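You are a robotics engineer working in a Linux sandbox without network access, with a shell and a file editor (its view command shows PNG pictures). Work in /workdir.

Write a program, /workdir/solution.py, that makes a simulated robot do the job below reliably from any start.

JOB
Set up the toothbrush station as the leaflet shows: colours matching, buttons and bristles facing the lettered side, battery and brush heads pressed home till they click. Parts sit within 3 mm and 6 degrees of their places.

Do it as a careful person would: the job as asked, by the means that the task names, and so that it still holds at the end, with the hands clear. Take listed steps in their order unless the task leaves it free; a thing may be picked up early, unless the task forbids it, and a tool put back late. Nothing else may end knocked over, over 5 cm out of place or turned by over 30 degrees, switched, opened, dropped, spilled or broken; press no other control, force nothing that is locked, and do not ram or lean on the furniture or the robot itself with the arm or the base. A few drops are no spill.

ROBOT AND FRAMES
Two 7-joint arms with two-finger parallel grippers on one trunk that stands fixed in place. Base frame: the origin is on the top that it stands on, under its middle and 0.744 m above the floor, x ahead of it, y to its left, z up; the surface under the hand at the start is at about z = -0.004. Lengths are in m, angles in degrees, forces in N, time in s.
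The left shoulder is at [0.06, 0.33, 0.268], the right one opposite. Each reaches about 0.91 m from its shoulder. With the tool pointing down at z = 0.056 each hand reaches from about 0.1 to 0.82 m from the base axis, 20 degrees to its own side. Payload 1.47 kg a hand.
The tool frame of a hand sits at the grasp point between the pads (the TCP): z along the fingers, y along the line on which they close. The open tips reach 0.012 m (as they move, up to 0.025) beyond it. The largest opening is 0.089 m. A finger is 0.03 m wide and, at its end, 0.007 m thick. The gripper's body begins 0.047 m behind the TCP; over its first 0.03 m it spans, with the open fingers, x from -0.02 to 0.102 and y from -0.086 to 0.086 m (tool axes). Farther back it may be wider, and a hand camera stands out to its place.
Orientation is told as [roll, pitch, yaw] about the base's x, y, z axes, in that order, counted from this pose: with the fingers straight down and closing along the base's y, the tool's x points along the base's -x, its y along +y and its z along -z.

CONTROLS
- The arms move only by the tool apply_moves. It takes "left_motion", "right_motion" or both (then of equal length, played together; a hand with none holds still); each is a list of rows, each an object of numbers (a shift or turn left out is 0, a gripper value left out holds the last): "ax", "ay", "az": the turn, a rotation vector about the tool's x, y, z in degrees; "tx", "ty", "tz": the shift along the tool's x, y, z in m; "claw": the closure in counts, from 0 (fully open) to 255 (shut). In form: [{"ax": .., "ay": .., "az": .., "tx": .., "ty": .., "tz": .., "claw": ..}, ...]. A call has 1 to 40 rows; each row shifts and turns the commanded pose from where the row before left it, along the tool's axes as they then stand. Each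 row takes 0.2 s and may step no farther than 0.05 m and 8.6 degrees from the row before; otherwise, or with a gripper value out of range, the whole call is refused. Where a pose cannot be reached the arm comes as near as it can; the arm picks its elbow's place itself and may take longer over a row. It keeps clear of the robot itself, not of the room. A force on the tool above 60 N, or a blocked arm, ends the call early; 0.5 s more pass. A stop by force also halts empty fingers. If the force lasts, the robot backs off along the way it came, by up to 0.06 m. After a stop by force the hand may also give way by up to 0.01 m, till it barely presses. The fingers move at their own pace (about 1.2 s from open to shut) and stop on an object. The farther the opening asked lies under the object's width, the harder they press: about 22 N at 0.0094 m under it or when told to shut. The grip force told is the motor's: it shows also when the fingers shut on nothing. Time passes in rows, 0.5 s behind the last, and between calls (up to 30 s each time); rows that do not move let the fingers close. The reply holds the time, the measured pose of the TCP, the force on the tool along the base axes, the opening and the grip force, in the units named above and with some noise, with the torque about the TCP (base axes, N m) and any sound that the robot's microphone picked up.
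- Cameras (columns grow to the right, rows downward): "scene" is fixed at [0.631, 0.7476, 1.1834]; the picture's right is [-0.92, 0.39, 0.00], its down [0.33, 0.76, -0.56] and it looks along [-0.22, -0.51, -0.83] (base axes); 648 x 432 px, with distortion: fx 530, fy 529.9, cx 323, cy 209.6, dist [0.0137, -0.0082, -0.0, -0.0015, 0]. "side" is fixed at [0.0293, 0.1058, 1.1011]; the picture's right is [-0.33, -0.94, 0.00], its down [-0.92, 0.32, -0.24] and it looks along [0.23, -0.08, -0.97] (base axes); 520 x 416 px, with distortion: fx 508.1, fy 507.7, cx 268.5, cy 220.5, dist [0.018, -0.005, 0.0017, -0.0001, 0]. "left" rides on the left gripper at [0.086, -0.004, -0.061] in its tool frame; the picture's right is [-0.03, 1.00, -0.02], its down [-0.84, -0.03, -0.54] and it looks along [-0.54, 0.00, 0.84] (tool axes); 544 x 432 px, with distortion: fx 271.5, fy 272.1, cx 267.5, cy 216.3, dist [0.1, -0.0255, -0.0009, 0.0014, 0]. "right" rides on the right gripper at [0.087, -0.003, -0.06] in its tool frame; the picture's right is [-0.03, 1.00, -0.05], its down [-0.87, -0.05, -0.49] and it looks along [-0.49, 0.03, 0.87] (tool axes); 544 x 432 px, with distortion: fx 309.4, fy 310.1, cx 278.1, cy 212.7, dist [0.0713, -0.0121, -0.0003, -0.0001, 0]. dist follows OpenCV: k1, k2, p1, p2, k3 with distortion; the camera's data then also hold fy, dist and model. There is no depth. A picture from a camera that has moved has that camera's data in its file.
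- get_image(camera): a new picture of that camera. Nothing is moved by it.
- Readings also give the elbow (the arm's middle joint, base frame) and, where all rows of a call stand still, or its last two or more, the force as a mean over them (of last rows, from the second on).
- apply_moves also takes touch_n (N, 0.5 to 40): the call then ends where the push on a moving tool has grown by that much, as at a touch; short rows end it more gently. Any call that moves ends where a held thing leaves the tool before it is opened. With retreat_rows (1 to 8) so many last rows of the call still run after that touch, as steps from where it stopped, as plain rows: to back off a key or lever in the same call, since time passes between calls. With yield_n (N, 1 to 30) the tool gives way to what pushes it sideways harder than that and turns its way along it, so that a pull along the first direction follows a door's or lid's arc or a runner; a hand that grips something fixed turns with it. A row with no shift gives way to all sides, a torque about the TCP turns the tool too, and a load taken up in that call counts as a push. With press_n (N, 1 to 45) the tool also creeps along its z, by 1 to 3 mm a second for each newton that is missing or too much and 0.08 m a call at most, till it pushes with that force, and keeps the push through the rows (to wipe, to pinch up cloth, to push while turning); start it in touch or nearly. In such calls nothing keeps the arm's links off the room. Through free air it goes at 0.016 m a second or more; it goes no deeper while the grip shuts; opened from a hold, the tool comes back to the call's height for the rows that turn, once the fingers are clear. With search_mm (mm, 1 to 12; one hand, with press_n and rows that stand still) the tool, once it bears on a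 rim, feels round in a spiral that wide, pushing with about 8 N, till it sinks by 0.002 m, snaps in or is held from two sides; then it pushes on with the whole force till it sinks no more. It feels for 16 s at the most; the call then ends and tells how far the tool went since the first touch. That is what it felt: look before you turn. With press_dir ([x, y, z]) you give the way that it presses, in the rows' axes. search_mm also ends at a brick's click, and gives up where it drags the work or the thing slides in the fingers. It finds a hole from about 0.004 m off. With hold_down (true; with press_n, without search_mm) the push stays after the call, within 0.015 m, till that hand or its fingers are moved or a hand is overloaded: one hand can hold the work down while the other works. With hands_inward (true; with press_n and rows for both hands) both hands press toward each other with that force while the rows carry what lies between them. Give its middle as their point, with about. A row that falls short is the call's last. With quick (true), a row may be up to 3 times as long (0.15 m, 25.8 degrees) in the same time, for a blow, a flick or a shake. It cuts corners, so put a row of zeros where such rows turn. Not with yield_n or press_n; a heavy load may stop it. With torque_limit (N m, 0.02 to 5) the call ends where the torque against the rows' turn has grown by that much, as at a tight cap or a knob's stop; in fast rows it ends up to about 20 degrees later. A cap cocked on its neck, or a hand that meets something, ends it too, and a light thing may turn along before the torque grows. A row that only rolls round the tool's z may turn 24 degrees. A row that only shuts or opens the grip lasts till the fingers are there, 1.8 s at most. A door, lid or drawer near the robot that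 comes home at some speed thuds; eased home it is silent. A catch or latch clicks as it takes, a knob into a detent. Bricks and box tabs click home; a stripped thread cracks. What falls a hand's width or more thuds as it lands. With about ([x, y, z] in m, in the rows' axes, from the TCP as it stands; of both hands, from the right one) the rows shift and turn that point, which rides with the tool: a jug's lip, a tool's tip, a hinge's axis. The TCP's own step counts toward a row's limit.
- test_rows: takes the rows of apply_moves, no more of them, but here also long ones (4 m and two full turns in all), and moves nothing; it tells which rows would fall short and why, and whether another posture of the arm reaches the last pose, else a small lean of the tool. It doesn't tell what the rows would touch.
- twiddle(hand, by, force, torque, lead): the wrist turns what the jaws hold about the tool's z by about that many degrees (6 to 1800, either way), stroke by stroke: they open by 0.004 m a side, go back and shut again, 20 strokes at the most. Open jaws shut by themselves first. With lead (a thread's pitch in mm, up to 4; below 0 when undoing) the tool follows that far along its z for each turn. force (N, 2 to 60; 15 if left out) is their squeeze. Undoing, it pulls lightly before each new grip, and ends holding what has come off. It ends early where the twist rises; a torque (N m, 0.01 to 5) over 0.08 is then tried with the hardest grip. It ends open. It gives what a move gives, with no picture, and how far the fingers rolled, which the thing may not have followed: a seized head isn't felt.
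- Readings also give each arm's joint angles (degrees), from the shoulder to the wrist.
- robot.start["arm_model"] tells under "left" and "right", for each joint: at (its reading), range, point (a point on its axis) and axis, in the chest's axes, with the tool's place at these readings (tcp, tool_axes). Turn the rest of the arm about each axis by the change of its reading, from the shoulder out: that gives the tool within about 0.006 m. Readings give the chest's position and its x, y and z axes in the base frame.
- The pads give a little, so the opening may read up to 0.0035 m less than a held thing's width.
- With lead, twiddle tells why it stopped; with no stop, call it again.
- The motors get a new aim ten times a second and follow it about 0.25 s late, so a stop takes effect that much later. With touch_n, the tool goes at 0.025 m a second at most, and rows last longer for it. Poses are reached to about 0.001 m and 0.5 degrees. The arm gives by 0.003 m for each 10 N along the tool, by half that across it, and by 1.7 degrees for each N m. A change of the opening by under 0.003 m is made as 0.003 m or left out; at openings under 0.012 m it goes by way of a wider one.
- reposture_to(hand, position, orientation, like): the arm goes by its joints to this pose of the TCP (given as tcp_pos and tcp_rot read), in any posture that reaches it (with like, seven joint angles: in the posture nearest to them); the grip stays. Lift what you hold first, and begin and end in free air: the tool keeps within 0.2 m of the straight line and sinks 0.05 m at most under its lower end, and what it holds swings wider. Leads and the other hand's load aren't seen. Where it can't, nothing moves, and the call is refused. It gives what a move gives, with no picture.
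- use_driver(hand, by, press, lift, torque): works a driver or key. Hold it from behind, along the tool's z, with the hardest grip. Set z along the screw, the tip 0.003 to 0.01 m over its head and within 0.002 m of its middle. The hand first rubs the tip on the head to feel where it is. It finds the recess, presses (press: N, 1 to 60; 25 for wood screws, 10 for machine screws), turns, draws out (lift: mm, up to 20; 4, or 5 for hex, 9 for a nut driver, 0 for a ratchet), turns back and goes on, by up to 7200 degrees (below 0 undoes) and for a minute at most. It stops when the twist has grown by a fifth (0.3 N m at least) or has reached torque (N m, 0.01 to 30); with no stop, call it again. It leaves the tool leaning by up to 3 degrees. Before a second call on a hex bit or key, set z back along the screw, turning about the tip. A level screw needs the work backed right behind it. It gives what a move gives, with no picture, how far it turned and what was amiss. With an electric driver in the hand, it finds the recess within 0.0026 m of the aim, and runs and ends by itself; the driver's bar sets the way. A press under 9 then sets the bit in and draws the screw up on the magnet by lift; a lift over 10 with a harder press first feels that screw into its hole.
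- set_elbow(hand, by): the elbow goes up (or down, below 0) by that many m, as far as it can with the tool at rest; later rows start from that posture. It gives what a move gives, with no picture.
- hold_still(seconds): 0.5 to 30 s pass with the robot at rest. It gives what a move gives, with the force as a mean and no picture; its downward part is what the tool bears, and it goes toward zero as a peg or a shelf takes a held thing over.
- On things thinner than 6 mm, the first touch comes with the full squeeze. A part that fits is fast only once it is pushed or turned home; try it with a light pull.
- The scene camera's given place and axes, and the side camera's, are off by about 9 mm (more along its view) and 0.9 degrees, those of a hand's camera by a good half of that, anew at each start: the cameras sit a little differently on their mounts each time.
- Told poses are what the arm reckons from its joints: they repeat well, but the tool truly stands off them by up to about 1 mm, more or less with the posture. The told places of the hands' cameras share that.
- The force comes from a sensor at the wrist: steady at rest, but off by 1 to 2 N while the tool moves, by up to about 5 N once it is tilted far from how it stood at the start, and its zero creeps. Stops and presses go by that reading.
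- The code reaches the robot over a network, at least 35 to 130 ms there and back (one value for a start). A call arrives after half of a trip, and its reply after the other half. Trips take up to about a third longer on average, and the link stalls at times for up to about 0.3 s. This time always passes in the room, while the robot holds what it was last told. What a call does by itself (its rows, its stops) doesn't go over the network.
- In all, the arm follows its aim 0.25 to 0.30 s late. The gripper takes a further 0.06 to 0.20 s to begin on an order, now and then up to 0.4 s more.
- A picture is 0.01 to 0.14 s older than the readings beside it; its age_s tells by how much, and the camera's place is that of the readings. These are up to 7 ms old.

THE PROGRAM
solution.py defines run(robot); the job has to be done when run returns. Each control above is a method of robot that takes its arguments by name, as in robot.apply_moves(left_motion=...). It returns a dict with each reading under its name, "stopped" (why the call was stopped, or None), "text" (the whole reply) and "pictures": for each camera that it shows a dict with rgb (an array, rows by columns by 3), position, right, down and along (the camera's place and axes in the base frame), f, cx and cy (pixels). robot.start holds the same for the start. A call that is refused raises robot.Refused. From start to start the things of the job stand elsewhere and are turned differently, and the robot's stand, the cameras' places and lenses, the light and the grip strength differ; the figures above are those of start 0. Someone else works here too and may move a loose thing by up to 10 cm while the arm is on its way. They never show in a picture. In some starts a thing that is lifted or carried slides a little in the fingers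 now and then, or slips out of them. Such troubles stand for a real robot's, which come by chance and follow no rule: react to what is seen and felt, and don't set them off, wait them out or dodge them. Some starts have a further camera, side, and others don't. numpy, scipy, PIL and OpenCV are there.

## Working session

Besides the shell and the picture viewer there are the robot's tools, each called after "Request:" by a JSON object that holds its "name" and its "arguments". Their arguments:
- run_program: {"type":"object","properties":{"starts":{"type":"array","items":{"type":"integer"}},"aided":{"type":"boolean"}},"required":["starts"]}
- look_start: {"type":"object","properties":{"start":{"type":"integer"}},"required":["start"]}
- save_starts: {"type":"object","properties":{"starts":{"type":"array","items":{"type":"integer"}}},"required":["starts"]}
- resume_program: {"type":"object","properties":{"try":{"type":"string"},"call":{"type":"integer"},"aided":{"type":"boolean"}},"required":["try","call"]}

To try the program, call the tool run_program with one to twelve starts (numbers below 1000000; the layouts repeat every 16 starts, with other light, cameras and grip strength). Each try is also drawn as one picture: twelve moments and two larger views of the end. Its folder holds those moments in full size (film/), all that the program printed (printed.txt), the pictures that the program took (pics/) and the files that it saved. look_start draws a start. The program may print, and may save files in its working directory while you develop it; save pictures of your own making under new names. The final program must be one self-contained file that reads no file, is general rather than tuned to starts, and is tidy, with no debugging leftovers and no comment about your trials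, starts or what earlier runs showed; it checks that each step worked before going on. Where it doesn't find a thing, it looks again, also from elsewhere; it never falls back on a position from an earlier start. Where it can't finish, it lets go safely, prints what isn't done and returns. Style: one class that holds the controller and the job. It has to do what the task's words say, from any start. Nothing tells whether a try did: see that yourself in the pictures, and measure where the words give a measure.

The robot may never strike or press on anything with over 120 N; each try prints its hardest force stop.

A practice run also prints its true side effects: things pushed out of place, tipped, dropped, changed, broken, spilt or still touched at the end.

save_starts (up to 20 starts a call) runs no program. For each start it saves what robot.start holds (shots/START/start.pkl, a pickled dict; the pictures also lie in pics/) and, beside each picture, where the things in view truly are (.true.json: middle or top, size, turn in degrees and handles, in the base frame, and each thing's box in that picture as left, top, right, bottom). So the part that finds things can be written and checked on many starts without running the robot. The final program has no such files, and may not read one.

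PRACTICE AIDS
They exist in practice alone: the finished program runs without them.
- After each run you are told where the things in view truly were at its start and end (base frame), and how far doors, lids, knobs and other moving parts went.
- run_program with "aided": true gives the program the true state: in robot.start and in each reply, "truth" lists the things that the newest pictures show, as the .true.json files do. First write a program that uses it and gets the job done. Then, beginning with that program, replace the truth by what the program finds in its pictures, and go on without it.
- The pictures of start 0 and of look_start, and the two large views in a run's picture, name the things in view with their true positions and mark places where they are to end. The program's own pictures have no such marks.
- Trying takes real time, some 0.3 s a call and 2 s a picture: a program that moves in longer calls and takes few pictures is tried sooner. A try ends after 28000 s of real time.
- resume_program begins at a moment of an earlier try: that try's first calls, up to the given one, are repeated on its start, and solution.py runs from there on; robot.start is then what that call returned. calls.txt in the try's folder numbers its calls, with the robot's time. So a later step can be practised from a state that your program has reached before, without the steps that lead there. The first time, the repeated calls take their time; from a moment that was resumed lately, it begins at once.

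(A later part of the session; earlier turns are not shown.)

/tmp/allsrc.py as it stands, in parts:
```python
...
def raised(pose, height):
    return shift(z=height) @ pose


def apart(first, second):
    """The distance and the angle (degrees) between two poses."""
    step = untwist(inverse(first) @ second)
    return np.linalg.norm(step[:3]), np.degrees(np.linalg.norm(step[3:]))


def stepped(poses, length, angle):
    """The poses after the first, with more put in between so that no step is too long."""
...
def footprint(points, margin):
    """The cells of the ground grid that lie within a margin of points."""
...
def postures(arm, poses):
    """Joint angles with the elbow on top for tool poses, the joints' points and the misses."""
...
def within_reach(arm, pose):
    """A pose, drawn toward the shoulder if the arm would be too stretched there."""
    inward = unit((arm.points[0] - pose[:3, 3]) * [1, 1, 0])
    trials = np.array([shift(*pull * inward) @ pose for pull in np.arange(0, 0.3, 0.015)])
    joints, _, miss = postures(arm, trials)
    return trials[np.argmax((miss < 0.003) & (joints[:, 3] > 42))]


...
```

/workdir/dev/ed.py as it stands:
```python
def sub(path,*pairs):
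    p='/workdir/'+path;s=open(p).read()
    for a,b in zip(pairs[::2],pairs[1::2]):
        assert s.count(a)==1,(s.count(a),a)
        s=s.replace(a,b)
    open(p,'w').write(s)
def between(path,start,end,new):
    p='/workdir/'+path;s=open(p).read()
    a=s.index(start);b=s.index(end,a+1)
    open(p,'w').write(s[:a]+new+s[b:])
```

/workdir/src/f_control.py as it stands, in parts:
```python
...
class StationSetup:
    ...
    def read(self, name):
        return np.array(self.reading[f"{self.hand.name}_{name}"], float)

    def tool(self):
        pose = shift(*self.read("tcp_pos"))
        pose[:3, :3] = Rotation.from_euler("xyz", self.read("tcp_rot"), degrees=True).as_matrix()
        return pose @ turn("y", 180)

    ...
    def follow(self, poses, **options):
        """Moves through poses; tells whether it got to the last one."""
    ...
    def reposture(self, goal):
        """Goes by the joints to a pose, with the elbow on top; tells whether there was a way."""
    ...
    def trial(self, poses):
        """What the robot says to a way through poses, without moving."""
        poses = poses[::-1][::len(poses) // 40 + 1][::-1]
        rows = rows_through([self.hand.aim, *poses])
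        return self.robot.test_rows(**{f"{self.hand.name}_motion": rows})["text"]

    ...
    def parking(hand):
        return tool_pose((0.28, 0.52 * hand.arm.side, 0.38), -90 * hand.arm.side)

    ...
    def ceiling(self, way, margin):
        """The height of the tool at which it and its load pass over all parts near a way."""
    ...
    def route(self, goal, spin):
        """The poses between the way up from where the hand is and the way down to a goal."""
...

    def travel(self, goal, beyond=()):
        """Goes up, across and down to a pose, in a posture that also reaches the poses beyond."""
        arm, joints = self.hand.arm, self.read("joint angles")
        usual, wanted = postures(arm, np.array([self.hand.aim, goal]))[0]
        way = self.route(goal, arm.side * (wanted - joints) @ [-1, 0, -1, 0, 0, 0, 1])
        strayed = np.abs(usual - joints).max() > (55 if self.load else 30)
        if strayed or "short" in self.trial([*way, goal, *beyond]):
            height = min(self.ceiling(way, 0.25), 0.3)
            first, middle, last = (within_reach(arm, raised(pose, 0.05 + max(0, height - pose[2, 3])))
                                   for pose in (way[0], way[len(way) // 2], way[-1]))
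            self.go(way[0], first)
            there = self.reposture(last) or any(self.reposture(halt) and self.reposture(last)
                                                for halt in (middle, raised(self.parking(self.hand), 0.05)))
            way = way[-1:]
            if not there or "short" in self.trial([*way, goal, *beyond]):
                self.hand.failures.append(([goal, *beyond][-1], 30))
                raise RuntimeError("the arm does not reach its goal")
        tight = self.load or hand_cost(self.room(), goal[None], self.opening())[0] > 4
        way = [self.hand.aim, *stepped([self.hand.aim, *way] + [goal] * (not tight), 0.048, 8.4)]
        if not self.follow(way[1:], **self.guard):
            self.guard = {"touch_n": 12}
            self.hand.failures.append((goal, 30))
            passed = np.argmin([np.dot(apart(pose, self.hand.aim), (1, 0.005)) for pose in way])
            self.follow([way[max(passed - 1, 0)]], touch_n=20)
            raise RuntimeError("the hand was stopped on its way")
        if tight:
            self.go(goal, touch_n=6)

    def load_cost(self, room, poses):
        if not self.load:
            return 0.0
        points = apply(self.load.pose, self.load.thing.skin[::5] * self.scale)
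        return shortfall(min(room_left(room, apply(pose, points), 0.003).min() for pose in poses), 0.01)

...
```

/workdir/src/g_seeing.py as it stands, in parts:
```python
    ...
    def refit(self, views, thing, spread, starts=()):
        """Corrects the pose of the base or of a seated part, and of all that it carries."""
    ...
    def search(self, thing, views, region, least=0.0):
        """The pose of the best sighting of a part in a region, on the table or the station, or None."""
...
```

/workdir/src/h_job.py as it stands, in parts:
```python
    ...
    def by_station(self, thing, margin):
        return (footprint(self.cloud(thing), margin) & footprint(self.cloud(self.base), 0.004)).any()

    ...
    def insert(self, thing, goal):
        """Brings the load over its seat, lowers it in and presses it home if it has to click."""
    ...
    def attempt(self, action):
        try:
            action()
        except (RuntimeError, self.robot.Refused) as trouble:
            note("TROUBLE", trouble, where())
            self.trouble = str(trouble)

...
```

```bash
cd /workdir && cat src/g_seeing.py
```

```text
    # ------------------------------------------------------------ seeing

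    def viewing(self, point, far, yaw, tilt):
        """The pose of the tool whose camera sees a point from so far, tilted off the vertical."""
        pose = tool_pose((0, 0, 0), yaw, 28 - tilt)
        sight = self.hand.mount[:3, 3] + far * turn("y", -28)[:3, 2]
        return placed(pose, point - apply(pose, sight))

    def look_at(self, point, far, yaw, tilt, thing=None):
        """A view of a point from as near to the wanted place as there is room for."""
        options = np.array(list(itertools.product(
            far + np.array([0, 0.06, 0.13, 0.22]), yaw + np.arange(-180, 180, 20),
            {tilt, max(tilt - 15, 0), max(tilt - 30, 0), tilt + 15})))
        poses = np.array([self.viewing(point, *option) for option in options])
        room = self.room()
        cost = (np.sum(((options - (far, yaw, tilt)) / (0.12, 60, 22)) ** 2, 1)
                + hand_cost(room, poses, WIDEST, 0.045) + arm_cost(room, self.hand.arm, poses)[0])
        if thing:
            eyes = (poses @ self.hand.mount)[:, None, :3, 3]
            hiding = self.room(thing, self.base, self.things[thing.carrier])
            for along in np.array([-0.5, 0, 0.5]) * thing.length * (lean(thing.pose) > 45):
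                target = point + along * thing.pose[:3, 2]
                rays = target + unit(eyes - target) * np.arange(0.03, 0.2, 0.01)[:, None]
                cost += ramp(room_left(hiding, rays, 0).min(1), 0.018, 0.006)
        cost -= cost.min()
        best = self.first_reachable([Record(poses=[pose], cost=cost) for pose, cost in zip(poses, cost)])
        if best is None:
            raise RuntimeError("there is no place to look from")
        self.travel(best.poses[0])
        self.grip(WIDEST)
        return self.look()

    def uncovered(self, view, thing, pose=None):
        """A view without the other parts: all of them, or those that may hide a part at a pose."""
        clear, eye = view.clear.copy(), view.pose[:2, 3]
        for other in self.others(thing, self.base):
            if pose is None or thing is self.base or (
                    other.name != thing.carrier
                    and np.hypot(*other.pose[:2, 3] - eye) < np.hypot(*pose[:2, 3] - eye) - 0.005):
                blank(view, clear, self.cloud(other)[other.skin[:, 2] >= other.done * other.entry], 2)
        if self.load and self.load.thing is not thing:
            blank(view, clear, apply(view.tool @ self.load.pose, self.load.thing.skin * self.scale), 3)
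        return altered(view, clear=clear)

    def deck_view(self, view, thing):
        """A view without what could be taken for a part that has fallen on the station.

        Its plain region is the bare deck.
        """
        view, outside = self.uncovered(view, thing), view.frame.copy()
        blank(view, outside, apply(self.base.pose, skin([DECK_TOP], 1) * self.scale), 0)
        view.plain = view.frame - outside
        for solid in BASE[1:]:
            alike = solid.colour == thing.beacons[0][0].replace("bristles", "green")
            blank(view, view.clear if alike else view.plain, apply(self.base.pose, skin([solid], 0.01) * self.scale), 0)
        return view

    def company(self, thing, pose):
        """The solids that are joined to a thing at this pose, in its frame."""
        if thing is self.base:
            return []
        solids = [altered(solid, at=solid.at + other.seat) for other in self.parts
                  if other.done and other.carrier == thing.name for solid in other.solids]
        if self.on_seat(thing, pose) and apart(pose, self.seat_of(thing, pose))[0] < 0.005:
            solids += [altered(solid, at=solid.at - thing.seat, backdrop=True)
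                       for solid in self.things[thing.carrier].solids]
        return solids

    def fit(self, views, thing, pose, spread, pivot=None, yaw=0.0):
        """Fits a thing to what the others leave in sight; the spread's axes are turned by yaw."""
        frame, solids = turn("z", yaw), thing.solids + self.company(thing, pose)
        turned = [altered(self.uncovered(view, thing, pose), pose=inverse(frame) @ view.pose)
                  for view in views]
        pivot = thing.skin.mean(0) * self.scale if pivot is None else pivot
        fit = fit_pose(turned, solids, inverse(frame) @ pose, self.scale, spread, pivot)
        keep_fit(self, views, thing, solids, pose, frame @ fit.pose, fit)
        return altered(fit, pose=frame @ fit.pose)

    def overview(self):
        """Views of the whole table."""
        views, offset = [], 0.04 * self.variation
        for name in sorted(SIDES, key=lambda name: name != self.hand.name):
            self.use(name)
            side = SIDES[name]
            for x, y in ((0.24, 0.47), (0.5, 0.45), (0.5, 0.16), (0.21, 0.16)):
                point = np.array([x + abs(offset) / 2, (y + offset) * side, 0])
                self.travel(self.viewing(point, 0.47, -90 * side, 0))
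                self.grip(WIDEST)
                views.append(self.look())
        return views

    def base_views(self, sights):
        """Views of the base by both hands; a sight is a point on it, a distance, a yaw and a tilt."""
        views = []
        for name in sorted(SIDES, key=lambda name: name != self.hand.name):
            self.use(name)
            for point, far, yaw, tilt in sights:
                point = apply(self.base.pose, np.array(point) * MM)
                views.append(self.look_at(point, far, yaw * SIDES[name], tilt))
        return views

    def calibrate_on(self, views, reaches):
        """Finds the base's pose, the kit's size, the table's height and the cameras' true mounts."""
        result = calibrate([self.uncovered(view, self.base) for view in views],
                           self.base.pose, self.scale,
                           {name: hand.correction for name, hand in self.hands.items()}, reaches)
        note("calibration", result.pose[:3, 3], heading(result.pose[:3, 0]).round(1), round(result.scale, 4), round(result.quality, 2), [(untwist(c) * [1e3, 1e3, 1e3, 57.3, 57.3, 57.3]).round(1) for c in result.corrections.values()])
        if result.quality < 0.45:
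            raise RuntimeError("the station base is not seen clearly")
        self.base.pose, self.scale, self.level = result.pose, result.scale, result.pose[2, 3]
        for name, correction in result.corrections.items():
            self.hands[name].correction = correction
        for view in views:
            view.pose = view.told @ result.corrections[view.hand]

    def get_ready(self):
        """Surveys the table and calibrates, first from afar and then from near by."""
        for self.hand in self.hands.values():
            self.go(gate(self.hand.aim, 0.4))
            if not self.reposture(self.parking(self.hand)):
                self.park()
        views = self.overview()
        self.base.pose = find_base(views, self.level)
        if self.base.pose is None:
            raise RuntimeError("the station base is not in sight")
        over = self.base_views([((0, 0, 0), 0.385, -100, 28), ((0, 0, 0), 0.345, -180, 8),
                                ((0, 0, 0), 0.385, -260, 28)])
        self.calibrate_on(views + over, (16, 12, 6, 3))
        self.map_clutter(views + over)
        for thing in sorted(self.parts, key=lambda thing: thing.least):
            thing.pose = self.search(thing, views + over, True)
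        self.map_clutter(views + over)
        points = sorted([(-95, 10, 35), (-30, 0, 35), (35, 10, 35)], key=lambda p: -apply(self.base.pose, p)[1])
        near = self.base_views([(points[0], 0.16, -110, 35), (points[1], 0.2, -180, 20),
                                (points[2], 0.16, -250, 35)])
        self.calibrate_on(over + near, (5, 3, 2, 2))
        self.ready = True
        for thing in sorted(self.parts, key=lambda thing: -thing.merit):
            if thing.pose is not None and thing.merit < thing.least + DOUBT and not self.close_in(thing):
                thing.missed.append(self.middle(thing))
                thing.pose, thing.merit = None, 0.0
        keep_map(self)

    def refit(self, views, thing, spread, starts=()):
        """Corrects the pose of the base or of a seated part, and of all that it carries."""
        fit = best_fit(self.fit(views, thing, pose, spread) for pose in (thing.pose, *starts) if pose is not None)
        if fit.quality > 0.25:
            change = fit.pose @ inverse(thing.pose)
            for other in self.things.values():
                if other.done and thing.name in (other.name, other.carrier, self.things[other.carrier].carrier):
                    other.pose = change @ other.pose

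    def resting_places(self, thing, views, region):
        """Each way in which a part may rest: the views to use, the area, the height and the pose."""
        slim, rests = thing.spins == OPPOSITE, thing.rests
        taken = np.vstack([np.zeros(3), *map(self.cloud, self.others(thing, self.base))])
        region = (region & (gaps(self.heights < 0.02) < 0.02) & (GROUND[..., 0] < self.depth) & TABLE
                  & ~footprint(taken, 0.45 * np.ptp(thing.skin[:, :2], axis=0).min()))
        station = gaps(footprint(self.cloud(self.base), 0.004))
        levels = [(views, region & (station > 0), lift) for lift in thing.lifts]
        if thing.fell and (region & (station == 0)).any():
            bare = [self.deck_view(view, thing) for view in views]
            levels += [(bare, region & (station < 0.03), lift) for lift in LEDGES]
        for (seen, area, lift), rotation in itertools.product(levels, rests[:1] if slim and not thing.fell else rests):
            if slim and lean(rotation) > 45:  # white rims look much like it
                area = area & (gaps(PLATES | (self.heights > 0.02)) > 0.011)
            elif slim and lift > DECK:
                continue
            yield seen, area, lift, resting(thing, rotation, self.scale, (0, 0, self.level + lift * MM * self.scale))

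    def search(self, thing, views, region, least=0.0):
        """The pose of the best sighting of a part in a region, on the table or the station, or None."""
        best, most = None, max(least, thing.least)
        known = [(spot, -0.09) for spot in thing.missed] + [(spot, DOUBT / 2) for spot in thing.last_seen]
        for seen, area, lift, rest in self.resting_places(thing, views, region):
            lying = lean(rest) > 45
            if lift in LEDGES and most > thing.least + 1.5 * DOUBT:
                break
            if lying and not thing.fell and thing.spins == ALL_ROUND and most > thing.least + 1.5 * DOUBT:
                break
            if lying:
                odds = -0.04 - 0.05 * (lift >= DECK) - 0.05 * (lift > DECK)
            else:  # a white part has less contrast where it has fallen than on its tray
                odds = 0.1 * (thing.fell and thing.spins == OPPOSITE)
            for fit in sightings(seen, thing, self.scale, area, rest, lift in LEDGES or (lying and thing.spins != SQUARE)):
                middle = self.middle(altered(thing, pose=fit.pose))
                merit = fit.quality + fit.vote + odds
                merit += sum(bonus * ramp(np.linalg.norm(middle - spot), 0.035, 0.012) for spot, bonus in known)
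                if merit > most:
                    best, most, thing.merit = fit.pose, merit, merit
                    thing.last_seen = [middle] if merit > thing.least + DOUBT else thing.last_seen
        note("search", thing.name, [v.index for v in views], round(most, 2), show(best))
        return best

    def map_clutter(self, views):
        """Maps what else stands on the table, from views of all of it."""
        robot = footprint(self.trunk[self.trunk[:, 2] < 0.02], 0.05)
        kit = footprint(np.vstack([self.cloud(thing) for thing in self.others()]), 0.012)
        self.heights = clutter(views, self.level, robot | kit)
        ahead = (np.abs(GROUND - (0.525, 0)) < (0.175, 0.35)).all(2)
        leaflet_foot = GROUND[ahead & (self.heights > 0.02) & (self.heights < 0.1), 0]
        if len(leaflet_foot):  # the wall stands right behind the leaflet
            self.depth = np.clip(np.percentile(leaflet_foot, 20) + 0.17, 0.63, 0.77)
        keep_map(self)

    def close_views(self, thing, farther=0.0):
        """Two near views of a part, from its front if it has one; four if it fell by the station."""
        middle = self.middle(thing)
        far = 0.15 + 0.55 * thing.skin[:, 2].max() + farther
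        yaw = heading(-self.hand.aim[:3, 0])
        if len(thing.twins) == 1 and lean(thing.pose) < 45:
            yaws = heading(thing.pose[:3, 1]) + np.array([-35, 35])
        elif thing.mark and thing.mark[2][2] and lean(thing.pose) > 45:
            yaws = heading(thing.pose[:3, 2]) + np.array([0, 180])
        else:
            yaws = [yaw, yaw - 60 * np.sign(self.read("joint angles")[6]) * self.hand.arm.side]
        sights = [(wanted, 35) for wanted in sorted(yaws, key=lambda wanted: abs(wrap(wanted - yaw)))]
        if thing.fell and self.by_station(thing, 0.03) and not self.on_seat(thing, thing.pose):
            sights += [(yaws[0] + 90, 5), (np.mean(yaws) + 180, 30)]
        return [self.look_at(middle, far, wanted + 20 * self.variation, tilt, thing) for wanted, tilt in sights]

    def check_neighbours(self, views, thing):
        """Searches round a part for others that are in doubt or are no longer where they were."""
        for other in self.undone():
            found = None
            if other is not thing and other.pose is not None and apart(other.pose, thing.pose)[0] < 0.2:
                fit = self.fit(views, other, other.pose, (2, 2, 0, 0, 0, 0))
                if fit.share > 0.8 and fit.quality < 0.25:
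                    found = self.search(other, views, footprint(self.cloud(other), 0.15))
            elif other is not thing and other.merit < other.least + DOUBT:
                found = self.search(other, views, footprint(self.cloud(thing), 0.15), other.merit)
            other.pose = other.pose if found is None else found

    def close_in(self, thing):
        """Finds a loose part from near by; where it has been moved, first from farther off."""
        farther = 0.0
        for index in range(7):
            self.use_nearer(thing.pose[:3, 3])
            before, views = self.cloud(thing), self.close_views(thing, farther)
            found = self.search(thing, views, footprint(before, 0.15 + farther / 2))
            if found is None:
                farther, thing.fell = farther + 0.1, thing.fell or thing.merit > thing.least + DOUBT
                if farther > 0.25:
                    break
                continue
            turned = len(thing.twins) == 1 and lean(found) < 45 and apart(thing.pose, found)[1] > 30
            thing.pose = found
            if not farther and (index > 2 or not turned) and np.hypot(*(self.cloud(thing) - before).mean(0)[:2]) < 0.03:
                thing.merit += DOUBT / 2 * (not thing.last_seen)
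                thing.last_seen = [self.middle(thing)]
                self.check_neighbours(views, thing)
                return True
            farther = 0.0
        return False

    def locate(self, thing):
        """Finds a loose part near where it was, or else anywhere on the table."""
        if thing.pose is not None and self.close_in(thing):
            return
        views = self.overview()
        self.refit(views, self.base, (6, 6, 0, 0, 0, 3), [find_base(views, self.level)])
        thing.pose = self.search(thing, views, ~footprint(np.reshape(thing.missed[-1:], (-1, 3)), 0.03))
        if thing.pose is not None:
            if self.close_in(thing):
                self.map_clutter(views)
                return
            thing.missed.append(self.middle(thing))
        # Next time it is sought between the parts on the station first.
        thing.pose, thing.fell, thing.merit = self.base.pose @ shift(0.08 * self.variation, 0.01), True, 0.0
        raise RuntimeError(f"the {thing.name} is not in sight")
```

```bash
cd /workdir && cat dev/build.py dev/tr.sh dev/l.sh dev/ed.py; ls runs | tail -30; df -h /workdir | tail -1
```

```text
import glob,sys,re
s=''.join(open(f).read() for f in sorted(glob.glob('/workdir/src/[a-y]_*.py')))
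if len(sys.argv)>1 and sys.argv[1]=='final':
    s=''.join(l for l in s.splitlines(True) if not re.match(r'\s*(note|keep_\w+)\(',l))
else: s+=open('/workdir/dev/hooks.py').read()
if len(sys.argv)>2: s=s.replace('_CHAOS = {}','_CHAOS = dict('+sys.argv[2]+')')
compile(s,'solution.py','exec');open('/workdir/solution.py','w').write(s);print(s.count('\n'),'lines')
#!/bin/bash
# troubles of runs, repeats folded
for r in "$@"; do for d in /workdir/runs/$r; do echo -n "== $(basename $d): "; grep -E "TROUBLE|CHAOS|END|CRASH|Error" $d/log.txt | sed -E "s/^\[([0-9]+) [0-9]+\] TROUBLE/\1/; s/^.[0-9]+ [0-9]+. CHAOS/0 CHAOS/; s/[a-z_>]*check_grip//; s/attempt>(step>)?(move_on>)?//; s/locate>close_in>close_views>/L>/; s/ handle's head/-head/g; s/the //g; s/undone.*//; s/hand was stopped on its way/STOP/; s/ out of fingers//; s/is no longer where it was/moved/; s/there is //" | awk '{k=$0; sub(/^[0-9]+ /,"",k); if(k==p){n++}else{if(n)printf "(x%d)",n+1; printf " | %s",$0; n=0}; p=k}END{print ""}'; done; done
#!/bin/bash
# dev/l.sh RUN from to [grep -E pattern]
awk -F'[][ ]' -v a=$2 -v b=$3 '$2>=a && $2<=b' /workdir/runs/$1/log.txt | grep -v "travel" | grep -E "${4:-.}" | sed -E 's/ q \[[^]]*\]//; s/ +/ /g' | cut -c1-${W:-170}
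def sub(path,*pairs):
    p='/workdir/'+path;s=open(p).read()
    for a,b in zip(pairs[::2],pairs[1::2]):
        assert s.count(a)==1,(s.count(a),a)
        s=s.replace(a,b)
    open(p,'w').write(s)
def between(path,start,end,new):
    p='/workdir/'+path;s=open(p).read()
    a=s.index(start);b=s.index(end,a+1)
    open(p,'w').write(s[:a]+new+s[b:])
017_start10
018_start10
019_start18
019_start19
019_start22
019_start26
019_start27
019_start29
019_start30
019_start31
020_start16
020_start17
020_start18
020_start19
020_start20
020_start21
020_start22
020_start31
021_start23
021_start24
021_start25
021_start26
021_start27
021_start28
022_start23
022_start26
022_start28
022_start29
022_start30
022_start31
/dev/vda        252G  9.8G   72G  13% /
```

```bash
cd /workdir && W=150 dev/l.sh 022_start26 1330 1450 "TROUBLE|CHAOS|PLAN|search|CHECK" | head -40; grep -E "^14(3[4-9]|40)\b" runs/022_start26/calls.txt | cut -c1-300 | head
```

```text
[1347 2686] search pink handle's head [228, 229, 230, 231] 1.31 [0.3358 0.0349 0.0269] yaw -66.8 lean 90.0
[1349 2686] PLAN cup cost 1.2 pitch 0 spin 120 open 0.074 [ 0.16 -0.04 -0.0018] yaw -69.5 lean 0.0
[1354 2727] TROUBLE the fingers met something beside the cup attempt>step>recover>make_room>set_aside>take>seize
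[1375 2750] search pink handle's head [233, 234, 235, 236] 1.31 [0.3359 0.0349 0.0269] yaw -66.7 lean 90.0
[1377 2750] PLAN cup cost 1.7 pitch 0 spin -135 open 0.074 [ 0.16 -0.04 -0.0018] yaw -69.5 lean 0.0
[1382 2789] TROUBLE the fingers met something beside the cup attempt>step>recover>make_room>set_aside>take>seize
[1401 2810] search pink handle's head [238, 239, 240, 241] 1.25 [0.3429 0.0375 0.0269] yaw -66.4 lean 90.0
[1431 2896] search pink handle's head [242, 243, 244, 245] 1.13 [0.3252 0.0302 0.0269] yaw -71.5 lean 90.0
[1433 2896] PLAN pink handle's head cost 16.7 pitch -30 spin 43 open 0.02 [ 0.162 -0.0417 -0.0018] yaw -131.5 lean 0.0
1434 2927.6 s apply_moves
1435 2929.5 s apply_moves
1436 2931.2 s reposture_to
1437 2931.3 s test_rows
1438 2933.6 s apply_moves
1439 2936.2 s apply_moves
1440 2937.2 s apply_moves
```

```bash
cd /workdir && cat src/e_arm.py; cat dev/hooks.py
```

```text
# ---------------------------------------------------------------- hand and arm

WIDEST = 0.0887
PAD = 0.016  # half the width of a finger
GIVE = 0.0003  # how far the arm yields to a newton, at least
FIRM = 48  # the hardest press, in newtons
# Where a part is tried that meets a rim: along and across the fingers, in mm.
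PECKS = (((0, 0), (-1.3, 0), (1.3, 0), (0, -1.2), (0, 1.2)),
         ((0, 0), (-1.2, -1.1), (1.2, 1.1), (-1.2, 1.1), (1.2, -1.1), (-2.6, 0), (2.6, 0)),
         ((0, 0),))


def tip_reach(opening):
    """How far the fingertips reach beyond the TCP; they swing on 55 mm links."""
    return 0.0252 - 0.055 + np.sqrt(0.055 ** 2 - (opening / 2 - 0.009) ** 2)


def hand_solids(opening):
    """The fingers and the body of a hand, in its tool frame."""
    g, t = opening / 2 / MM, tip_reach(opening) / MM
    fingers = [block(UNSEEN, (-x, x), (s * (g + near), s * (g + far)), (t - back, t - front))
               for x, near, far, front, back in ((16, 0, 7, 0, 42), (9, 0, 14, 10, 50),
                                                 (15, 0, 19, 39, 62), (8, 15, 33, 50, 72),
                                                 (8, 30, 50, 60, 92)) for s in (-1, 1)]
    body = [block(UNSEEN, (-27, 27), (-52, 52), (-110, -46)),
            block(UNSEEN, (-59, -25), (-17, 17), (-120, -81)),
            block(UNSEEN, (68, 114), (-19, 19), (-100, -56)),
            block(UNSEEN, (30, 80), (-12, 12), (-125, -88)),
            block(UNSEEN, (-44, 44), (-50, 50), (-290, -85))]
    return fingers, body


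def hand_balls(opening):
    """Balls that fill a hand: their middles, their radii and which belong to the fingers."""
    fingers, body = hand_solids(opening)
    rows = []
    for solid in fingers + body:
        radius = solid.half.min() if solid is body[-1] else min(solid.half.min(), 0.013)
        axes = [np.linspace(-h, h, int(np.ceil(1.15 * h / radius)) + 1) for h in solid.half - radius]
        rows += [(*(solid.at + middle), radius, any(solid is f for f in fingers))
                 for middle in itertools.product(*axes)]
    rows = np.array(rows)
    return rows[:, :3], rows[:, 3], rows[:, 4] > 0


def make_arm(start, hand):
    model = start["arm_model"][hand]
    chest = shift(*start["chest position"])
    chest[:3, :3] = np.transpose(start["chest axes"])
    tool = shift(*model["tcp"])
    tool[:3, :3] = np.transpose(model["tool_axes"])
    return Record(side=SIDES[hand], at=np.array(model["at"]), range=np.array(model["range"]),
                  points=apply(chest, model["point"]), tool=chest @ tool,
                  axes=unit(np.array(model["axis"]) @ chest[:3, :3].T))


def arm_frames(arm, joints):
    """The joints' axes and points and the tool's pose, for rows of joint angles."""
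    frame = np.tile(np.eye(4), (len(joints), 1, 1))
    axes, points = [], []
    for axis, point, angles in zip(arm.axes, arm.points, np.radians(joints - arm.at).T):
        axes.append(frame[:, :3, :3] @ axis)
        points.append(frame[:, :3, :3] @ point + frame[:, :3, 3])
        step = np.tile(np.eye(4), (len(joints), 1, 1))
        step[:, :3, :3] = Rotation.from_rotvec(np.outer(angles, axis)).as_matrix()
        step[:, :3, 3] = point - step[:, :3, :3] @ point
        frame = frame @ step
    return np.stack(axes, 1), np.stack(points, 1), frame @ arm.tool


def postures(arm, poses):
    """Joint angles with the elbow on top for tool poses, the joints' points and the misses."""
    bearing = heading((poses[:, :3, 3] - 0.25 * poses[:, :3, 2] - arm.points[0]).T)
    joints = np.tile([0.0, -30, 0, 120, 0, 80, 0], (len(poses), 1))
    joints[:, 0] = -arm.side * bearing
    joints[:, 6] = arm.side * wrap(heading(poses[:, :3, 1].T) + 90 - bearing)
    for index in range(20):
        axes, points, tools = arm_frames(arm, joints)
        turns = Rotation.from_matrix(poses[:, :3, :3] @ tools[:, :3, :3].transpose(0, 2, 1))
        error = np.hstack([poses[:, :3, 3] - tools[:, :3, 3], 0.3 * turns.as_rotvec()])
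        rates = np.dstack([np.cross(axes, tools[:, None, :3, 3] - points), 0.3 * axes])
        if index == 10:
            joints[:, 6] = wrap(joints[:, 6])
        wish = joints * [1, 1, 0, 1, 1, 1, 1]
        wish[:, 6] = wish[:, 6].clip(*(arm.range[6] + [10, -10]))
        pull = np.where(wish != joints, 0.05 * (index >= 10), 0.0)
        pull[:, 2] = 2e-4
        step = np.linalg.solve(rates @ rates.transpose(0, 2, 1) + (pull + 3e-4)[..., None] * np.eye(7),
                               rates @ error[..., None] + (pull * np.radians(wish - joints))[..., None])
        joints += np.degrees(step[..., 0] / np.maximum(1, np.abs(step).max(1) / 0.45))
    return joints, points, np.linalg.norm(error, axis=1)


def shortfall(gaps_left, wished):
    """The cost of a gap: none from the wished size on, and forbidding where there is none."""
    return 4 * np.clip(1 - gaps_left / wished, 0, None) ** 2 + 20 * (gaps_left < 0)


def room_left(room, points, radii):
    return room.tree.query(points, distance_upper_bound=0.12)[0].clip(max=0.12) - radii


def hand_cost(room, poses, opening, finger_gap=0.008):
    """How tight it is for a hand at each of some poses."""
    middles, radii, is_finger = hand_balls(opening)
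    points = middles @ poses[:, :3, :3].transpose(0, 2, 1) + poses[:, None, :3, 3]
    free = room_left(room, points, radii)
    above = np.minimum(free, points[..., 2] - radii - room.level) - 0.004
    return shortfall(free[:, is_finger].min(1), finger_gap) + shortfall(above[:, ~is_finger].min(1), 0.025)


def arm_cost(room, arm, poses):
    """How awkward each of some poses is for the arm, and the wrist's roll there."""
    joints, points, miss = postures(arm, poses)
    forearm = np.stack([points[:, 3] + t * (points[:, 4] - points[:, 3]) for t in (0, 0.5, 0.75, 1)], 1)
    free = np.minimum(room_left(room, forearm, 0.052), forearm[..., 2] - 0.06 - room.level).min(1)
    spare = np.minimum(joints - arm.range[:, 0], arm.range[:, 1] - joints).min(1)
    bent = np.minimum(joints[:, 5] - 2, 160 - joints[:, 5])
    cost = (shortfall(free, 0.035) + shortfall(spare - 2, 20) / 2 + shortfall(bent, 25) / 2
            + shortfall(joints[:, 3] - 12, 30) + ramp(joints[:, 1], -65, -85)
            + (joints[:, 2] / 40) ** 2 + (joints[:, 4] / 70) ** 2 + 30 * (miss > 0.006))
    return cost, joints[:, 6]


def work_cost(room, arm, poses, opening):
    """The cost of working at each of some poses, with the way up from there, and the wrist's roll."""
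    poses = np.array(poses)
    above = raised(poses, 0.04)
    away = np.array([gate(pose, pose[2, 3] + 0.08) for pose in above])
    cost, roll = arm_cost(room, arm, poses)
    tightness = np.max([hand_cost(room, p, opening) for p in (poses, above, away)], axis=0)
    return tightness + np.maximum(cost, arm_cost(room, arm, away)[0]), roll


def points_down(tool):
    """Tells whether a pose of the tool will do to put something down."""
    return lean(tool) > 117 and abs(tool[2, 1]) < 0.2


def gate(pose, height, pull=0.0):
    """The pose from which a hand comes down: higher, drawn back and nearer the table's middle."""
    rise = max(0.0, height - pose[2, 3])
    across = pull * unit(np.array([0.38, 0.6 * pose[1, 3]]) - pose[:2, 3])
    return shift(*(across - pose[:2, 2] * min(rise, 0.1)), rise) @ pose


def within_reach(arm, pose):
    """A pose, drawn toward the shoulder if the arm would be too stretched there."""
    inward = unit((arm.points[0] - pose[:3, 3]) * [1, 1, 0])
    trials = np.array([shift(*pull * inward) @ pose for pull in np.arange(0, 0.3, 0.015)])
    joints, _, miss = postures(arm, trials)
    return trials[np.argmax((miss < 0.003) & (joints[:, 3] > 42))]


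def swing(arm, first, last, spin):
    """Poses that lead round the shoulder from one pose to another, turning by about spin."""
    yaw = heading(last[:3, 1]) - heading(first[:3, 1])
    yaw = spin + wrap(yaw - spin)
    tilt = untwist(inverse(first) @ turn("z", -yaw) @ last)
    start, end = (np.array([np.hypot(*p[:2]), heading(p), p[2]])
                  for p in (first[:3, 3] - arm.points[0], last[:3, 3] - arm.points[0]))
    length = np.linalg.norm((end - start) * [1, np.radians(max(start[0], end[0])), 1])
    count = int(max(length / 0.044, np.hypot(yaw, np.degrees(np.linalg.norm(tilt[3:]))) / 7.9)) + 1
    poses = []
    for t in np.arange(1, count + 1) / count:
        radius, bearing, z = start + t * (end - start)
        poses.append(placed(turn("z", t * yaw) @ first @ twist(t * tilt),
                            arm.points[0] + around(np.radians(bearing), radius, z)))
    return poses


def rows_through(poses):
    steps = [untwist(inverse(first) @ second) for first, second in zip(poses, poses[1:])]
    return [dict(zip(("tx", "ty", "tz", "ax", "ay", "az"), map(float, (*s[:3], *np.degrees(s[3:])))))
            for s in steps]


def touches():
    """Poses of the tool, upright or leaning, whose shut fingertips rest on the origin."""
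    corners = [(x, y, tip_reach(0)) for x in (-0.015, 0.015) for y in (-0.007, 0.007)]
    eighths = range(0, 360, 45)
    for (slant, toward), yaw in itertools.product([(0, 0), *itertools.product((15, 30, 45), eighths)], eighths):
        tool = turn("z", toward) @ turn("y", slant) @ tool_pose((0, 0, 0), yaw)
        tips = apply(tool, corners)
        yield placed(tool, -tips[tips[:, 2] < tips[:, 2].min() + MM].mean(0))


def grasps(thing, scale, hold, dip=0.008, edge=0.0):
    """Ways to take a thing where it is, with the fingertips at this height on it.

    If it lies, they dip so far under its axis; at half its length it may be taken endwise.
    It is held so far toward the pads' edge.
    """
    pose = placed(levelled(thing), thing.pose[:3, 3])
    points, spot = apply(pose, thing.skin * scale), apply(pose, UP * hold * scale)
    floor, height = points[:, 2].min(), np.ptp(points[:, 2])
    if lean(pose) < 45 or lean(pose) > 135:
        yaws = heading(pose[:3, 1]) + np.array(thing.spins)
    else:
        floor = max(floor, apply(thing.pose, thing.skin * scale)[:, 2].min() - thing.pose[2, 2] * hold * scale)
        spot[2] = max(floor + 0.002, spot[2] - dip)
        yaws = heading(pose[:3, 2]) + np.array(SQUARE if hold == thing.length / 2 else OPPOSITE)
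    for yaw in yaws:
        local = apply(inverse(shift(*spot) @ turn("z", yaw)), points)
        width = np.ptp(local[(np.abs(local[:, 0]) < PAD) & (local[:, 2] > -0.003), 1])
        for pitch in (0, -15, 15, -30, 30, -36, 42, 53) if width < WIDEST - 0.009 else ():
            tool = tool_pose(spot, yaw, pitch)
            slope = tool[2, 0]
            lack = floor + 0.0015 + PAD * abs(slope) - spot[2]
            aside = np.clip(lack / max(abs(slope), 0.01), 0, 0.01) * np.sign(pitch * 1.0)
            lift = max(0, lack - aside * slope)
            tool = thing.pose @ inverse(pose) @ raised(tool @ shift(x=aside), lift)
            tool = shift(*edge * np.cross(tool[:3, 1], UP)) @ tool
            yield Record(tool=tool @ shift(z=-tip_reach(width)), width=width, pitch=pitch,
                         spin=wrap(yaw - heading(pose[:3, 1])), hold=hold, loss=lift / height)




# ---- development hooks
import pickle as _pickle, time as _time, traceback as _tb
np.set_printoptions(precision=4, suppress=True, linewidth=220)
_LOG = open("log.txt", "w"); _D = dict(views=[], fits=[], maps=[]); _S = Record(t=0, n=0, truth={}, last=None, t0=_time.time())
def note(*a):
    print(f"[{_S.n} {_S.t:.0f}]", *a, file=_LOG, flush=True)
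def where():
    import sys
    return ">".join(f.name for f in _tb.extract_tb(sys.exc_info()[2]))
def show(p):
    return None if p is None else f"{p[:3, 3].round(4)} yaw {heading(p[:3, 0]):.1f} lean {lean(p):.1f}"
def keep_view(job, view):
    view.index = len(_D["views"])
    p = dict(_S.last["pictures"][view.hand]); p["rgb"] = cv2.imencode(".png", np.asarray(p["rgb"], np.uint8))[1]
    _D["views"].append(dict(picture=p, hand=view.hand, pose=view.pose, tool=view.tool, width=job.opening(), call=_S.n, truth=_S.last.get("truth"), clear=np.packbits(view.clear > 0)))
    for x in _S.last.get("truth") or []:
        old = _S.truth.setdefault(x["name"], [])
        if not any(np.abs(np.array(x["centre"]) - o["centre"]).max() < 0.0015 and abs(wrap(x["yaw"] - o["yaw"])) < 2 for o in old[-8 if "head" in x["name"] or "bin" in x["name"] else -1:]):
            old.append(x); note("   truth", x["name"], x["centre"], x["yaw"], x["tilt"])
def keep_fit(job, views, thing, solids, before, after, fit):
    _D["fits"].append(dict(views=[v.index for v in views], name=thing.name, solids=[vars(s) for s in solids], before=before, pose=after, quality=fit.quality, scale=job.scale))
    d = untwist(inverse(before) @ after)
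    note("  fit", len(_D["fits"]) - 1, thing.name, [v.index for v in views], f"q {fit.quality:.2f} sh {fit.share:.2f}", "d", ((after - before)[:3, 3] * 1000).round(1), np.degrees(d[3:]).round(1), show(after))
def keep_map(job):
    _D["maps"].append(dict(heights=job.heights.astype(np.float16), level=job.level, scale=job.scale, call=_S.n, done=[k for k, t in job.things.items() if t.done], poses={k: t.pose for k, t in job.things.items()}, corrections={k: h.correction for k, h in job.hands.items()}))
def keep_state(job):
    import zlib
    _D.setdefault("states", {})[_S.n] = zlib.compress(_pickle.dumps(dict(
        job={k: v for k, v in vars(job).items() if k in ("scale", "level", "trouble", "ready", "upset", "depth")}, heights=job.heights.astype(np.float16),
        hand=job.hand.name, dropped=job.dropped and job.dropped.name, load=job.load and dict(vars(job.load), thing=job.load.thing.name), hands=job.hands,
        things={k: {a: getattr(t, a) for a in ("pose", "done", "clicked", "missed", "fell", "merit", "shifts", "cramped", "bumps", "last_seen") if hasattr(t, a)} for k, t in job.things.items()},
        reading={k: v for k, v in job.reading.items() if k not in ("pictures", "truth")})))
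    note("STATE")
def load_state(job, blob):
    import zlib
    s = _pickle.loads(zlib.decompress(blob)); vars(job).update(s["job"]); job.heights = s["heights"].astype(float); job.hands = s["hands"]; job.hand = job.hands[s["hand"]]
    job.dropped = s["dropped"] and job.things[s["dropped"]]; job.load = s["load"] and Record(**dict(s["load"], thing=job.things[s["load"]["thing"]])); job.reading = s["reading"]
    for k, t in s["things"].items(): vars(job.things[k]).update(t)
_RESUME = None
_CHAOS = {}
class _Spy:
    def __init__(s, r): s.r = r; s.start = r.start; s.Refused = r.Refused
    def __getattr__(s, name):
        def call(**k):
            _S.n += 1
            key = next((a for a in k if a.endswith("_motion")), None); job = _S.job; chaos = False
            if _CHAOS and name == "apply_moves" and job.load and len(k[key]) > 4 and len(k) == 1 and job.load.thing.name not in _S.spared:
                _S.spared.add(job.load.thing.name)
                if _S.rng.random() < _CHAOS.get(job.load.thing.name.split()[-1], 0):
                    n = int(_S.rng.integers(max(0, len(k[key]) - _CHAOS.get("last", 99)), len(k[key]))); rows = [dict(r) for r in k[key][:n + 3]]; chaos = True
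                    rows[n]["claw"] = max(0, int(255 * (1 - (job.load.width + 0.005) / WIDEST)))
                    note("CHAOS", job.load.thing.name, n, len(k[key]))
                    k[key] = rows[:33] + [{"tx": 0.0}] * 5 + [{"claw": 255}]
            try: o = getattr(s.r, name)(**k)
            except s.r.Refused as e:
                note("REFUSED", name, e); raise
            if chaos: o["stopped"] = "chaos"
            _S.last = o; _S.t = o.get("time", _S.t)
            if name == "test_rows":
                if "short" in o["text"]: note("   test", o["text"][:200])
            elif name != "get_image":
                h = k.get("hand") or ("left" if "left_motion" in k else "right")
                extra = {a: b for a, b in o.items() if not a.startswith(("left", "right", "chest", "stopped in")) and a not in ("text", "time", "truth", "pictures", "arm_model") and b}
                note("    .", name[:5], h[0], len(k.get(h + "_motion", [])), {a: b for a, b in k.items() if a in ("touch_n", "press_n", "search_mm", "yield_n")} or "", o[h + "_tcp_pos"], o[h + "_tcp_rot"], "F", o[h + "_wrist_force"], "w", o[h + "_gripper_width"], "q", np.round(o[h + "_joint angles"]).astype(int), str(extra).replace("the force on the tool changed by as much as was asked; the commanded pose now lies on the row's line, as far along as the tool got", "TOUCH").replace("; the commanded pose is now the measured one", ";=")[:400] if extra else "")
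            return o
        return call
def run(robot):
    spy = _Spy(robot)
    if _RESUME:
        import zlib
        spy.start, blob, _S.n = min(_pickle.loads(_RESUME), key=lambda r: sum(np.abs(np.subtract(_pickle.loads(zlib.decompress(r[1]))["reading"][h + "_tcp_pos"], robot.start[h + "_tcp_pos"])).sum() for h in SIDES))
    job = _S.job = StationSetup(spy); _S.spared = set(); _S.rng = np.random.default_rng(0 if _RESUME else int(np.sum(robot.start["pictures"]["left"]["rgb"])))
    if _RESUME: load_state(job, blob)
    try: job.run()
    except Exception:
        note("CRASH", _tb.format_exc()); raise
    finally:
        note("END real", round(_time.time() - _S.t0), "cpu", round(_time.process_time()), "undone", [t.name for t in job.parts if not t.done])
        _pickle.dump(_D, open("data.pkl", "wb"))
```

```bash
cd /workdir && W=190 dev/l.sh 022_start26 1431 1441 | head -20; grep -E "truth (rinse|cup|tumbler|.*cup)" runs/022_start26/log.txt | cut -c1-110 | tail -6; grep -E "truth .*base" runs/022_start26/log.txt | cut -c1-110 | tail -5
```

```text
[1431 2896] search pink handle's head [242, 243, 244, 245] 1.13 [0.3252 0.0302 0.0269] yaw -71.5 lean 90.0
[1431 2896] fit 330 floss [242, 243, 244, 245] q 0.73 sh 3.69 d [-0.4 0.9 -0. ] [0. 0. 0.] [ 0.1601 0.0813 -0.0018] yaw -29.7 lean 0.0
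[1433 2896] PLAN pink handle's head cost 16.7 pitch -30 spin 43 open 0.02 [ 0.162 -0.0417 -0.0018] yaw -131.5 lean 0.0
[1434 2928] . apply l 1 [0.2286, 0.005, 0.1875] [0.0, -2.0, -20.1] F [-1.0, 1.0, -1.5] w 0.0196 
[1435 2930] . apply l 5 [0.2274, 0.0049, 0.3493] [-0.1, -2.0, -20.1] F [-1.1, 1.6, -1.6] w 0.0196 
[1436 2931] . repos l 0 [0.2103, -0.0074, 0.3492] [0.2, -30.3, 18.5] F [-1.1, 1.1, -1.9] w 0.0196 
[1438 2934] . apply l 7 [0.2469, 0.0033, 0.1103] [0.2, -29.9, 18.9] F [-1.2, 0.9, -0.7] w 0.0196 {'stopped': 'stopped in row 7 (left hand): the force on the tool passed its limit at 216 N (t
[1439 2936] . apply l 2 {'touch_n': 20} [0.2333, -0.0007, 0.1566] [0.2, -29.9, 18.2] F [-1.0, 1.3, -1.8] w 0.0196 {'stops so far': '1, the hardest at 216 N'}
[1439 2936] STATE
[1440 2937] . apply l 1 [0.2334, -0.0006, 0.1564] [0.3, -29.9, 18.3] F [-0.9, 1.1, -1.6] w 0.0316 {'stops so far': '1, the hardest at 216 N'}
[1441 2938] . apply l 2 [0.234, -0.0007, 0.2168] [0.1, -29.8, 18.3] F [-1.0, 1.1, -1.3] w 0.0316 {'stops so far': '1, the hardest at 216 N'}
[1499 3137]    truth rinse cup [0.269, -0.032, 0.057] 101.0 0
[1655 3815]    truth rinse cup [0.16, -0.039, 0.08] 120.0 0
[1664 3836]    truth rinse cup [0.16, -0.039, 0.035] 121.0 0
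[1804 4261]    truth rinse cup [0.171, -0.124, 0.035] 132.0 0
[1840 4373]    truth rinse cup [0.27, -0.032, 0.075] 51.0 1
[1851 4393]    truth rinse cup [0.27, -0.032, 0.057] 50.0 0
[7 14]    truth station base [0.329, 0.063, 0.02] -90.0 0
[1306 2611]    truth station base [0.316, 0.058, 0.02] -93.0 0
[1419 2874]    truth station base [0.307, 0.055, 0.02] -95.0 0
[1499 3137]    truth station base [0.301, 0.055, 0.02] -97.0 0
```

```bash
cd /workdir && cp -r src /tmp/src_0105e && W=260 dev/l.sh 022_start23 2288 2297 | head -14; grep -n "def stepped" -A12 src/a_geometry.py
```

```text
[2288 4611] test right hand would fall short: row 1 (row 1: the arm would meet the robot's body; short by 0.101 m and 86.0 degrees; another posture of the arm reaches the last pose)
[2290 4638] . apply r 27 [0.1677, 0.0343, 0.3117] [-0.1, -7.1, -78.1] F [0.1, -0.2, -0.9] w 0.0888 
[2293 4641] . apply r 3 [0.1676, 0.0342, 0.3402] [-0.1, -7.0, -78.1] F [0.3, 0.0, -0.8] w 0.0888 
[2293 4641] STATE
[2294 4643] . apply r 1 [0.167, 0.0346, 0.3405] [-0.1, -7.1, -78.1] F [0.3, 0.1, -0.4] w 0.0888 
[2296 4645] . apply r 3 [0.167, 0.0344, 0.3406] [-0.1, -7.1, -78.1] F [0.2, 0.0, -0.5] w 0.0888 
[2296 4645] STATE
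[2297 4646] . apply r 1 [0.167, 0.0344, 0.3406] [-0.1, -7.1, -78.1] F [0.0, 0.0, -0.6] w 0.0888 
75:def stepped(poses, length, angle):
76-    """The poses after the first, with more put in between so that no step is too long."""
77-    result = []
78-    for first, second in zip(poses, poses[1:]):
79-        count = int(max(np.divide(apart(first, second), (length, angle)))) + 1
80-        step = untwist(inverse(first) @ second) / count
81-        result += [first @ twist(step * (i + 1)) for i in range(count)]
82-    return result
83-
84-
85-def wrap(degrees):
86-    return (degrees + 180.0) % 360.0 - 180.0
87-
```

```bash
cd /workdir && cat > /tmp/e1.py <<'EOF'
import sys; sys.path.insert(0,'/workdir/dev')
from ed import *
between('src/f_control.py','    def travel(self, goal, beyond=()):','    def load_cost(','''    def advance(self, poses, goal, **options):
        """Goes through poses on the way to a goal; where it meets something, it backs off."""
        way = [self.hand.aim, *stepped([self.hand.aim, *poses], 0.048, 8.4)]
        self.follow(way[1:], **options)
        if self.reading["stopped"]:
            self.guard = {"touch_n": 12}
            self.upset |= self.ready and apart(self.hand.aim, self.base.pose)[0] < 0.3
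            self.hand.failures.append((goal, 15))
            passed = np.argmin([np.dot(apart(pose, self.hand.aim), (1, 0.005)) for pose in way])
            self.follow([way[max(passed - 1, 0)]], touch_n=20)
            raise RuntimeError("the hand met something on its way")

    def travel(self, goal, beyond=()):
        """Goes up, across and warily down to a pose, in a posture that also reaches the poses beyond."""
        arm, joints = self.hand.arm, self.read("joint angles")
        usual, wanted = postures(arm, np.array([self.hand.aim, goal]))[0]
        way = self.route(goal, arm.side * (wanted - joints) @ [-1, 0, -1, 0, 0, 0, 1])
        strayed, reaches = np.abs(usual - joints).max() > (55 if self.load else 30), True
        if strayed or "short" in self.trial([*way, goal, *beyond]):
            height = min(self.ceiling(way, 0.25), 0.3)
            first, middle, last = (within_reach(arm, raised(pose, 0.05 + max(0, height - pose[2, 3])))
                                   for pose in (way[0], way[len(way) // 2], way[-1]))
            self.advance([way[0], first], goal, **self.guard)
            there = self.reposture(last) or any(self.reposture(halt) and self.reposture(last)
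                                                for halt in (middle, raised(self.parking(self.hand), 0.05)))
            way = way[-1:]
            reaches = there and "short" not in self.trial([*way, goal, *beyond])
        if reaches:
            self.advance(way, goal, **self.guard)
            if apart(way[-1], goal)[0] > 0.0005:
                self.advance([goal], goal, touch_n=6)
        if not reaches or apart(goal, self.tool())[0] > 0.008:
            self.hand.failures.append(([goal, *beyond][-1], 30))
            raise RuntimeError("the arm does not reach its goal")

''')
sub('src/g_seeing.py','''            found = self.search(thing, views, footprint(before, 0.15 + farther / 2))
''','''            if thing.fell and self.by_station(thing, 0.03):
                self.refit(views, self.base, (6, 6, 0, 0, 0, 3))
            found = self.search(thing, views, footprint(before, 0.15 + farther / 2))
''')
sub('src/h_job.py','except (RuntimeError, self.robot.Refused) as trouble:','except (RuntimeError, ValueError, self.robot.Refused) as trouble:')
EOF
python /tmp/e1.py && python dev/build.py && W=200 dev/l.sh 022_start26 1255 1312 "TROUBLE|CHAOS|PLAN|search|CHECK|truth st|TOUCH" | head -30; grep -n "def fit_pose" -A48 src/c_vision.py
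```

```text
2175 lines
[1257 2468] search pink handle's head [215, 216, 217, 218] 1.19 [0.3535 0.0504 0.0269] yaw -63.3 lean 90.0
[1265 2518] . apply r 10 {'touch_n': 3} [0.3561, 0.0485, 0.0535] [45.0, 0.0, 104.7] F [-0.2, 1.0, 1.3] w 0.0 {'stopped': "stopped in row 10 (right hand): TOUCH"}
[1287 2553] search pink handle's head [219, 220, 221, 222] 1.35 [0.3505 0.0407 0.0269] yaw -63.5 lean 90.0
[1294 2595] . apply r 10 {'touch_n': 3} [0.3325, 0.0325, 0.0598] [-0.1, -45.0, -149.9] F [-0.3, 0.9, 1.0] w 0.0 {'stopped': "stopped in row 9 (right hand): TOUCH"}
[1306 2611] truth station base [0.316, 0.058, 0.02] -93.0 0
181:def fit_pose(views, solids, pose, scale, spread, pivot=(0, 0, 0), rounds=3):
182-    """Fits a thing's pose to views. Spread is the doubt along and about the base axes, in mm and
183-    degrees. The result's quality is the part of the outline that lies on a border."""
184-    spread = np.r_[np.array(spread[:3]) * MM, np.radians(spread[3:])]
185-    drift = np.zeros(6)
186-    for index in range(rounds):
187-        reach = 2.5 * (spread[:3].max() + 0.02 * spread[3:].max()) if index == 0 else 2 * MM
188-        profiles = [p for p in (border_profiles(v, solids, pose, scale, reach) for v in views) if p]
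189-        if not profiles:
190-            return Record(pose=pose, quality=0.0, share=0.0)
191-        centre = apply(pose, pivot)
192-        rows = [motion_rows(p, centre) for p in profiles]
193-        step = best_guess(profiles, rows, spread) if index == 0 else np.zeros(6)
194-        step = settle(profiles, rows, spread, step, drift, (2.0, 1.4, 1.0, 0.8, 0.8))
195-        drift += step
196-        pose = shift(*centre) @ twist(step) @ shift(*-centre) @ pose
197-    weights = np.concatenate([nearest_borders(p, r @ step, 1.0)[1] for p, r in zip(profiles, rows)])
198-    return Record(pose=pose, quality=weights.mean(), share=sum(p.share for p in profiles))
199-
200-
201-def best_fit(fits):
202-    return max(fits, key=lambda fit: fit.quality)
203-
204-
205-def calibrate(views, pose, scale, corrections, reaches):
206-    """Fits the station base's pose and size together with the errors of both camera mounts."""
207-    mount = [5 * MM, 5 * MM, 12 * MM] + [np.radians(0.6)] * 3
208-    spread = np.array([0.01, 0.01, 0.01, 0, 0, 0.05, 0.04] + mount + mount)
209-    drift = np.zeros(len(spread))
210-    corrections = dict(corrections)
211-    for reach in reaches:
212-        windows = np.maximum(reach * np.array([0.55, 0.45, 0.35, 0.27]), 1.5)
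213-        for view in views:
214-            view.pose = view.told @ corrections[view.hand]
215-        profiles = [p for p in (border_profiles(v, BASE, pose, scale, reach * MM) for v in views) if p]
216-        rows = []
217-        for profile in profiles:
218-            camera = profile.view.pose
219-            own = -motion_rows(profile, camera[:3, 3]) @ np.kron(np.eye(2), camera[:3, :3])
220-            growth = np.sum(profile.pull * (profile.points - pose[:3, 3]), 1, keepdims=True)
221-            rows.append(np.hstack([motion_rows(profile, pose[:3, 3]), growth]
222-                                  + [own * (profile.view.hand == hand) for hand in SIDES]))
223-        step = settle(profiles, rows, spread, np.zeros(len(spread)), drift, windows)
224-        drift += step
225-        pose = placed(twist(step) @ pose, pose[:3, 3] + step[:3])
226-        scale *= 1 + step[6]
227-        for hand, own in zip(SIDES, (step[7:13], step[13:])):
228-            corrections[hand] = corrections[hand] @ twist(own)
229-    weights = np.concatenate([nearest_borders(p, r @ step, 1.5)[1] for p, r in zip(profiles, rows)])
```

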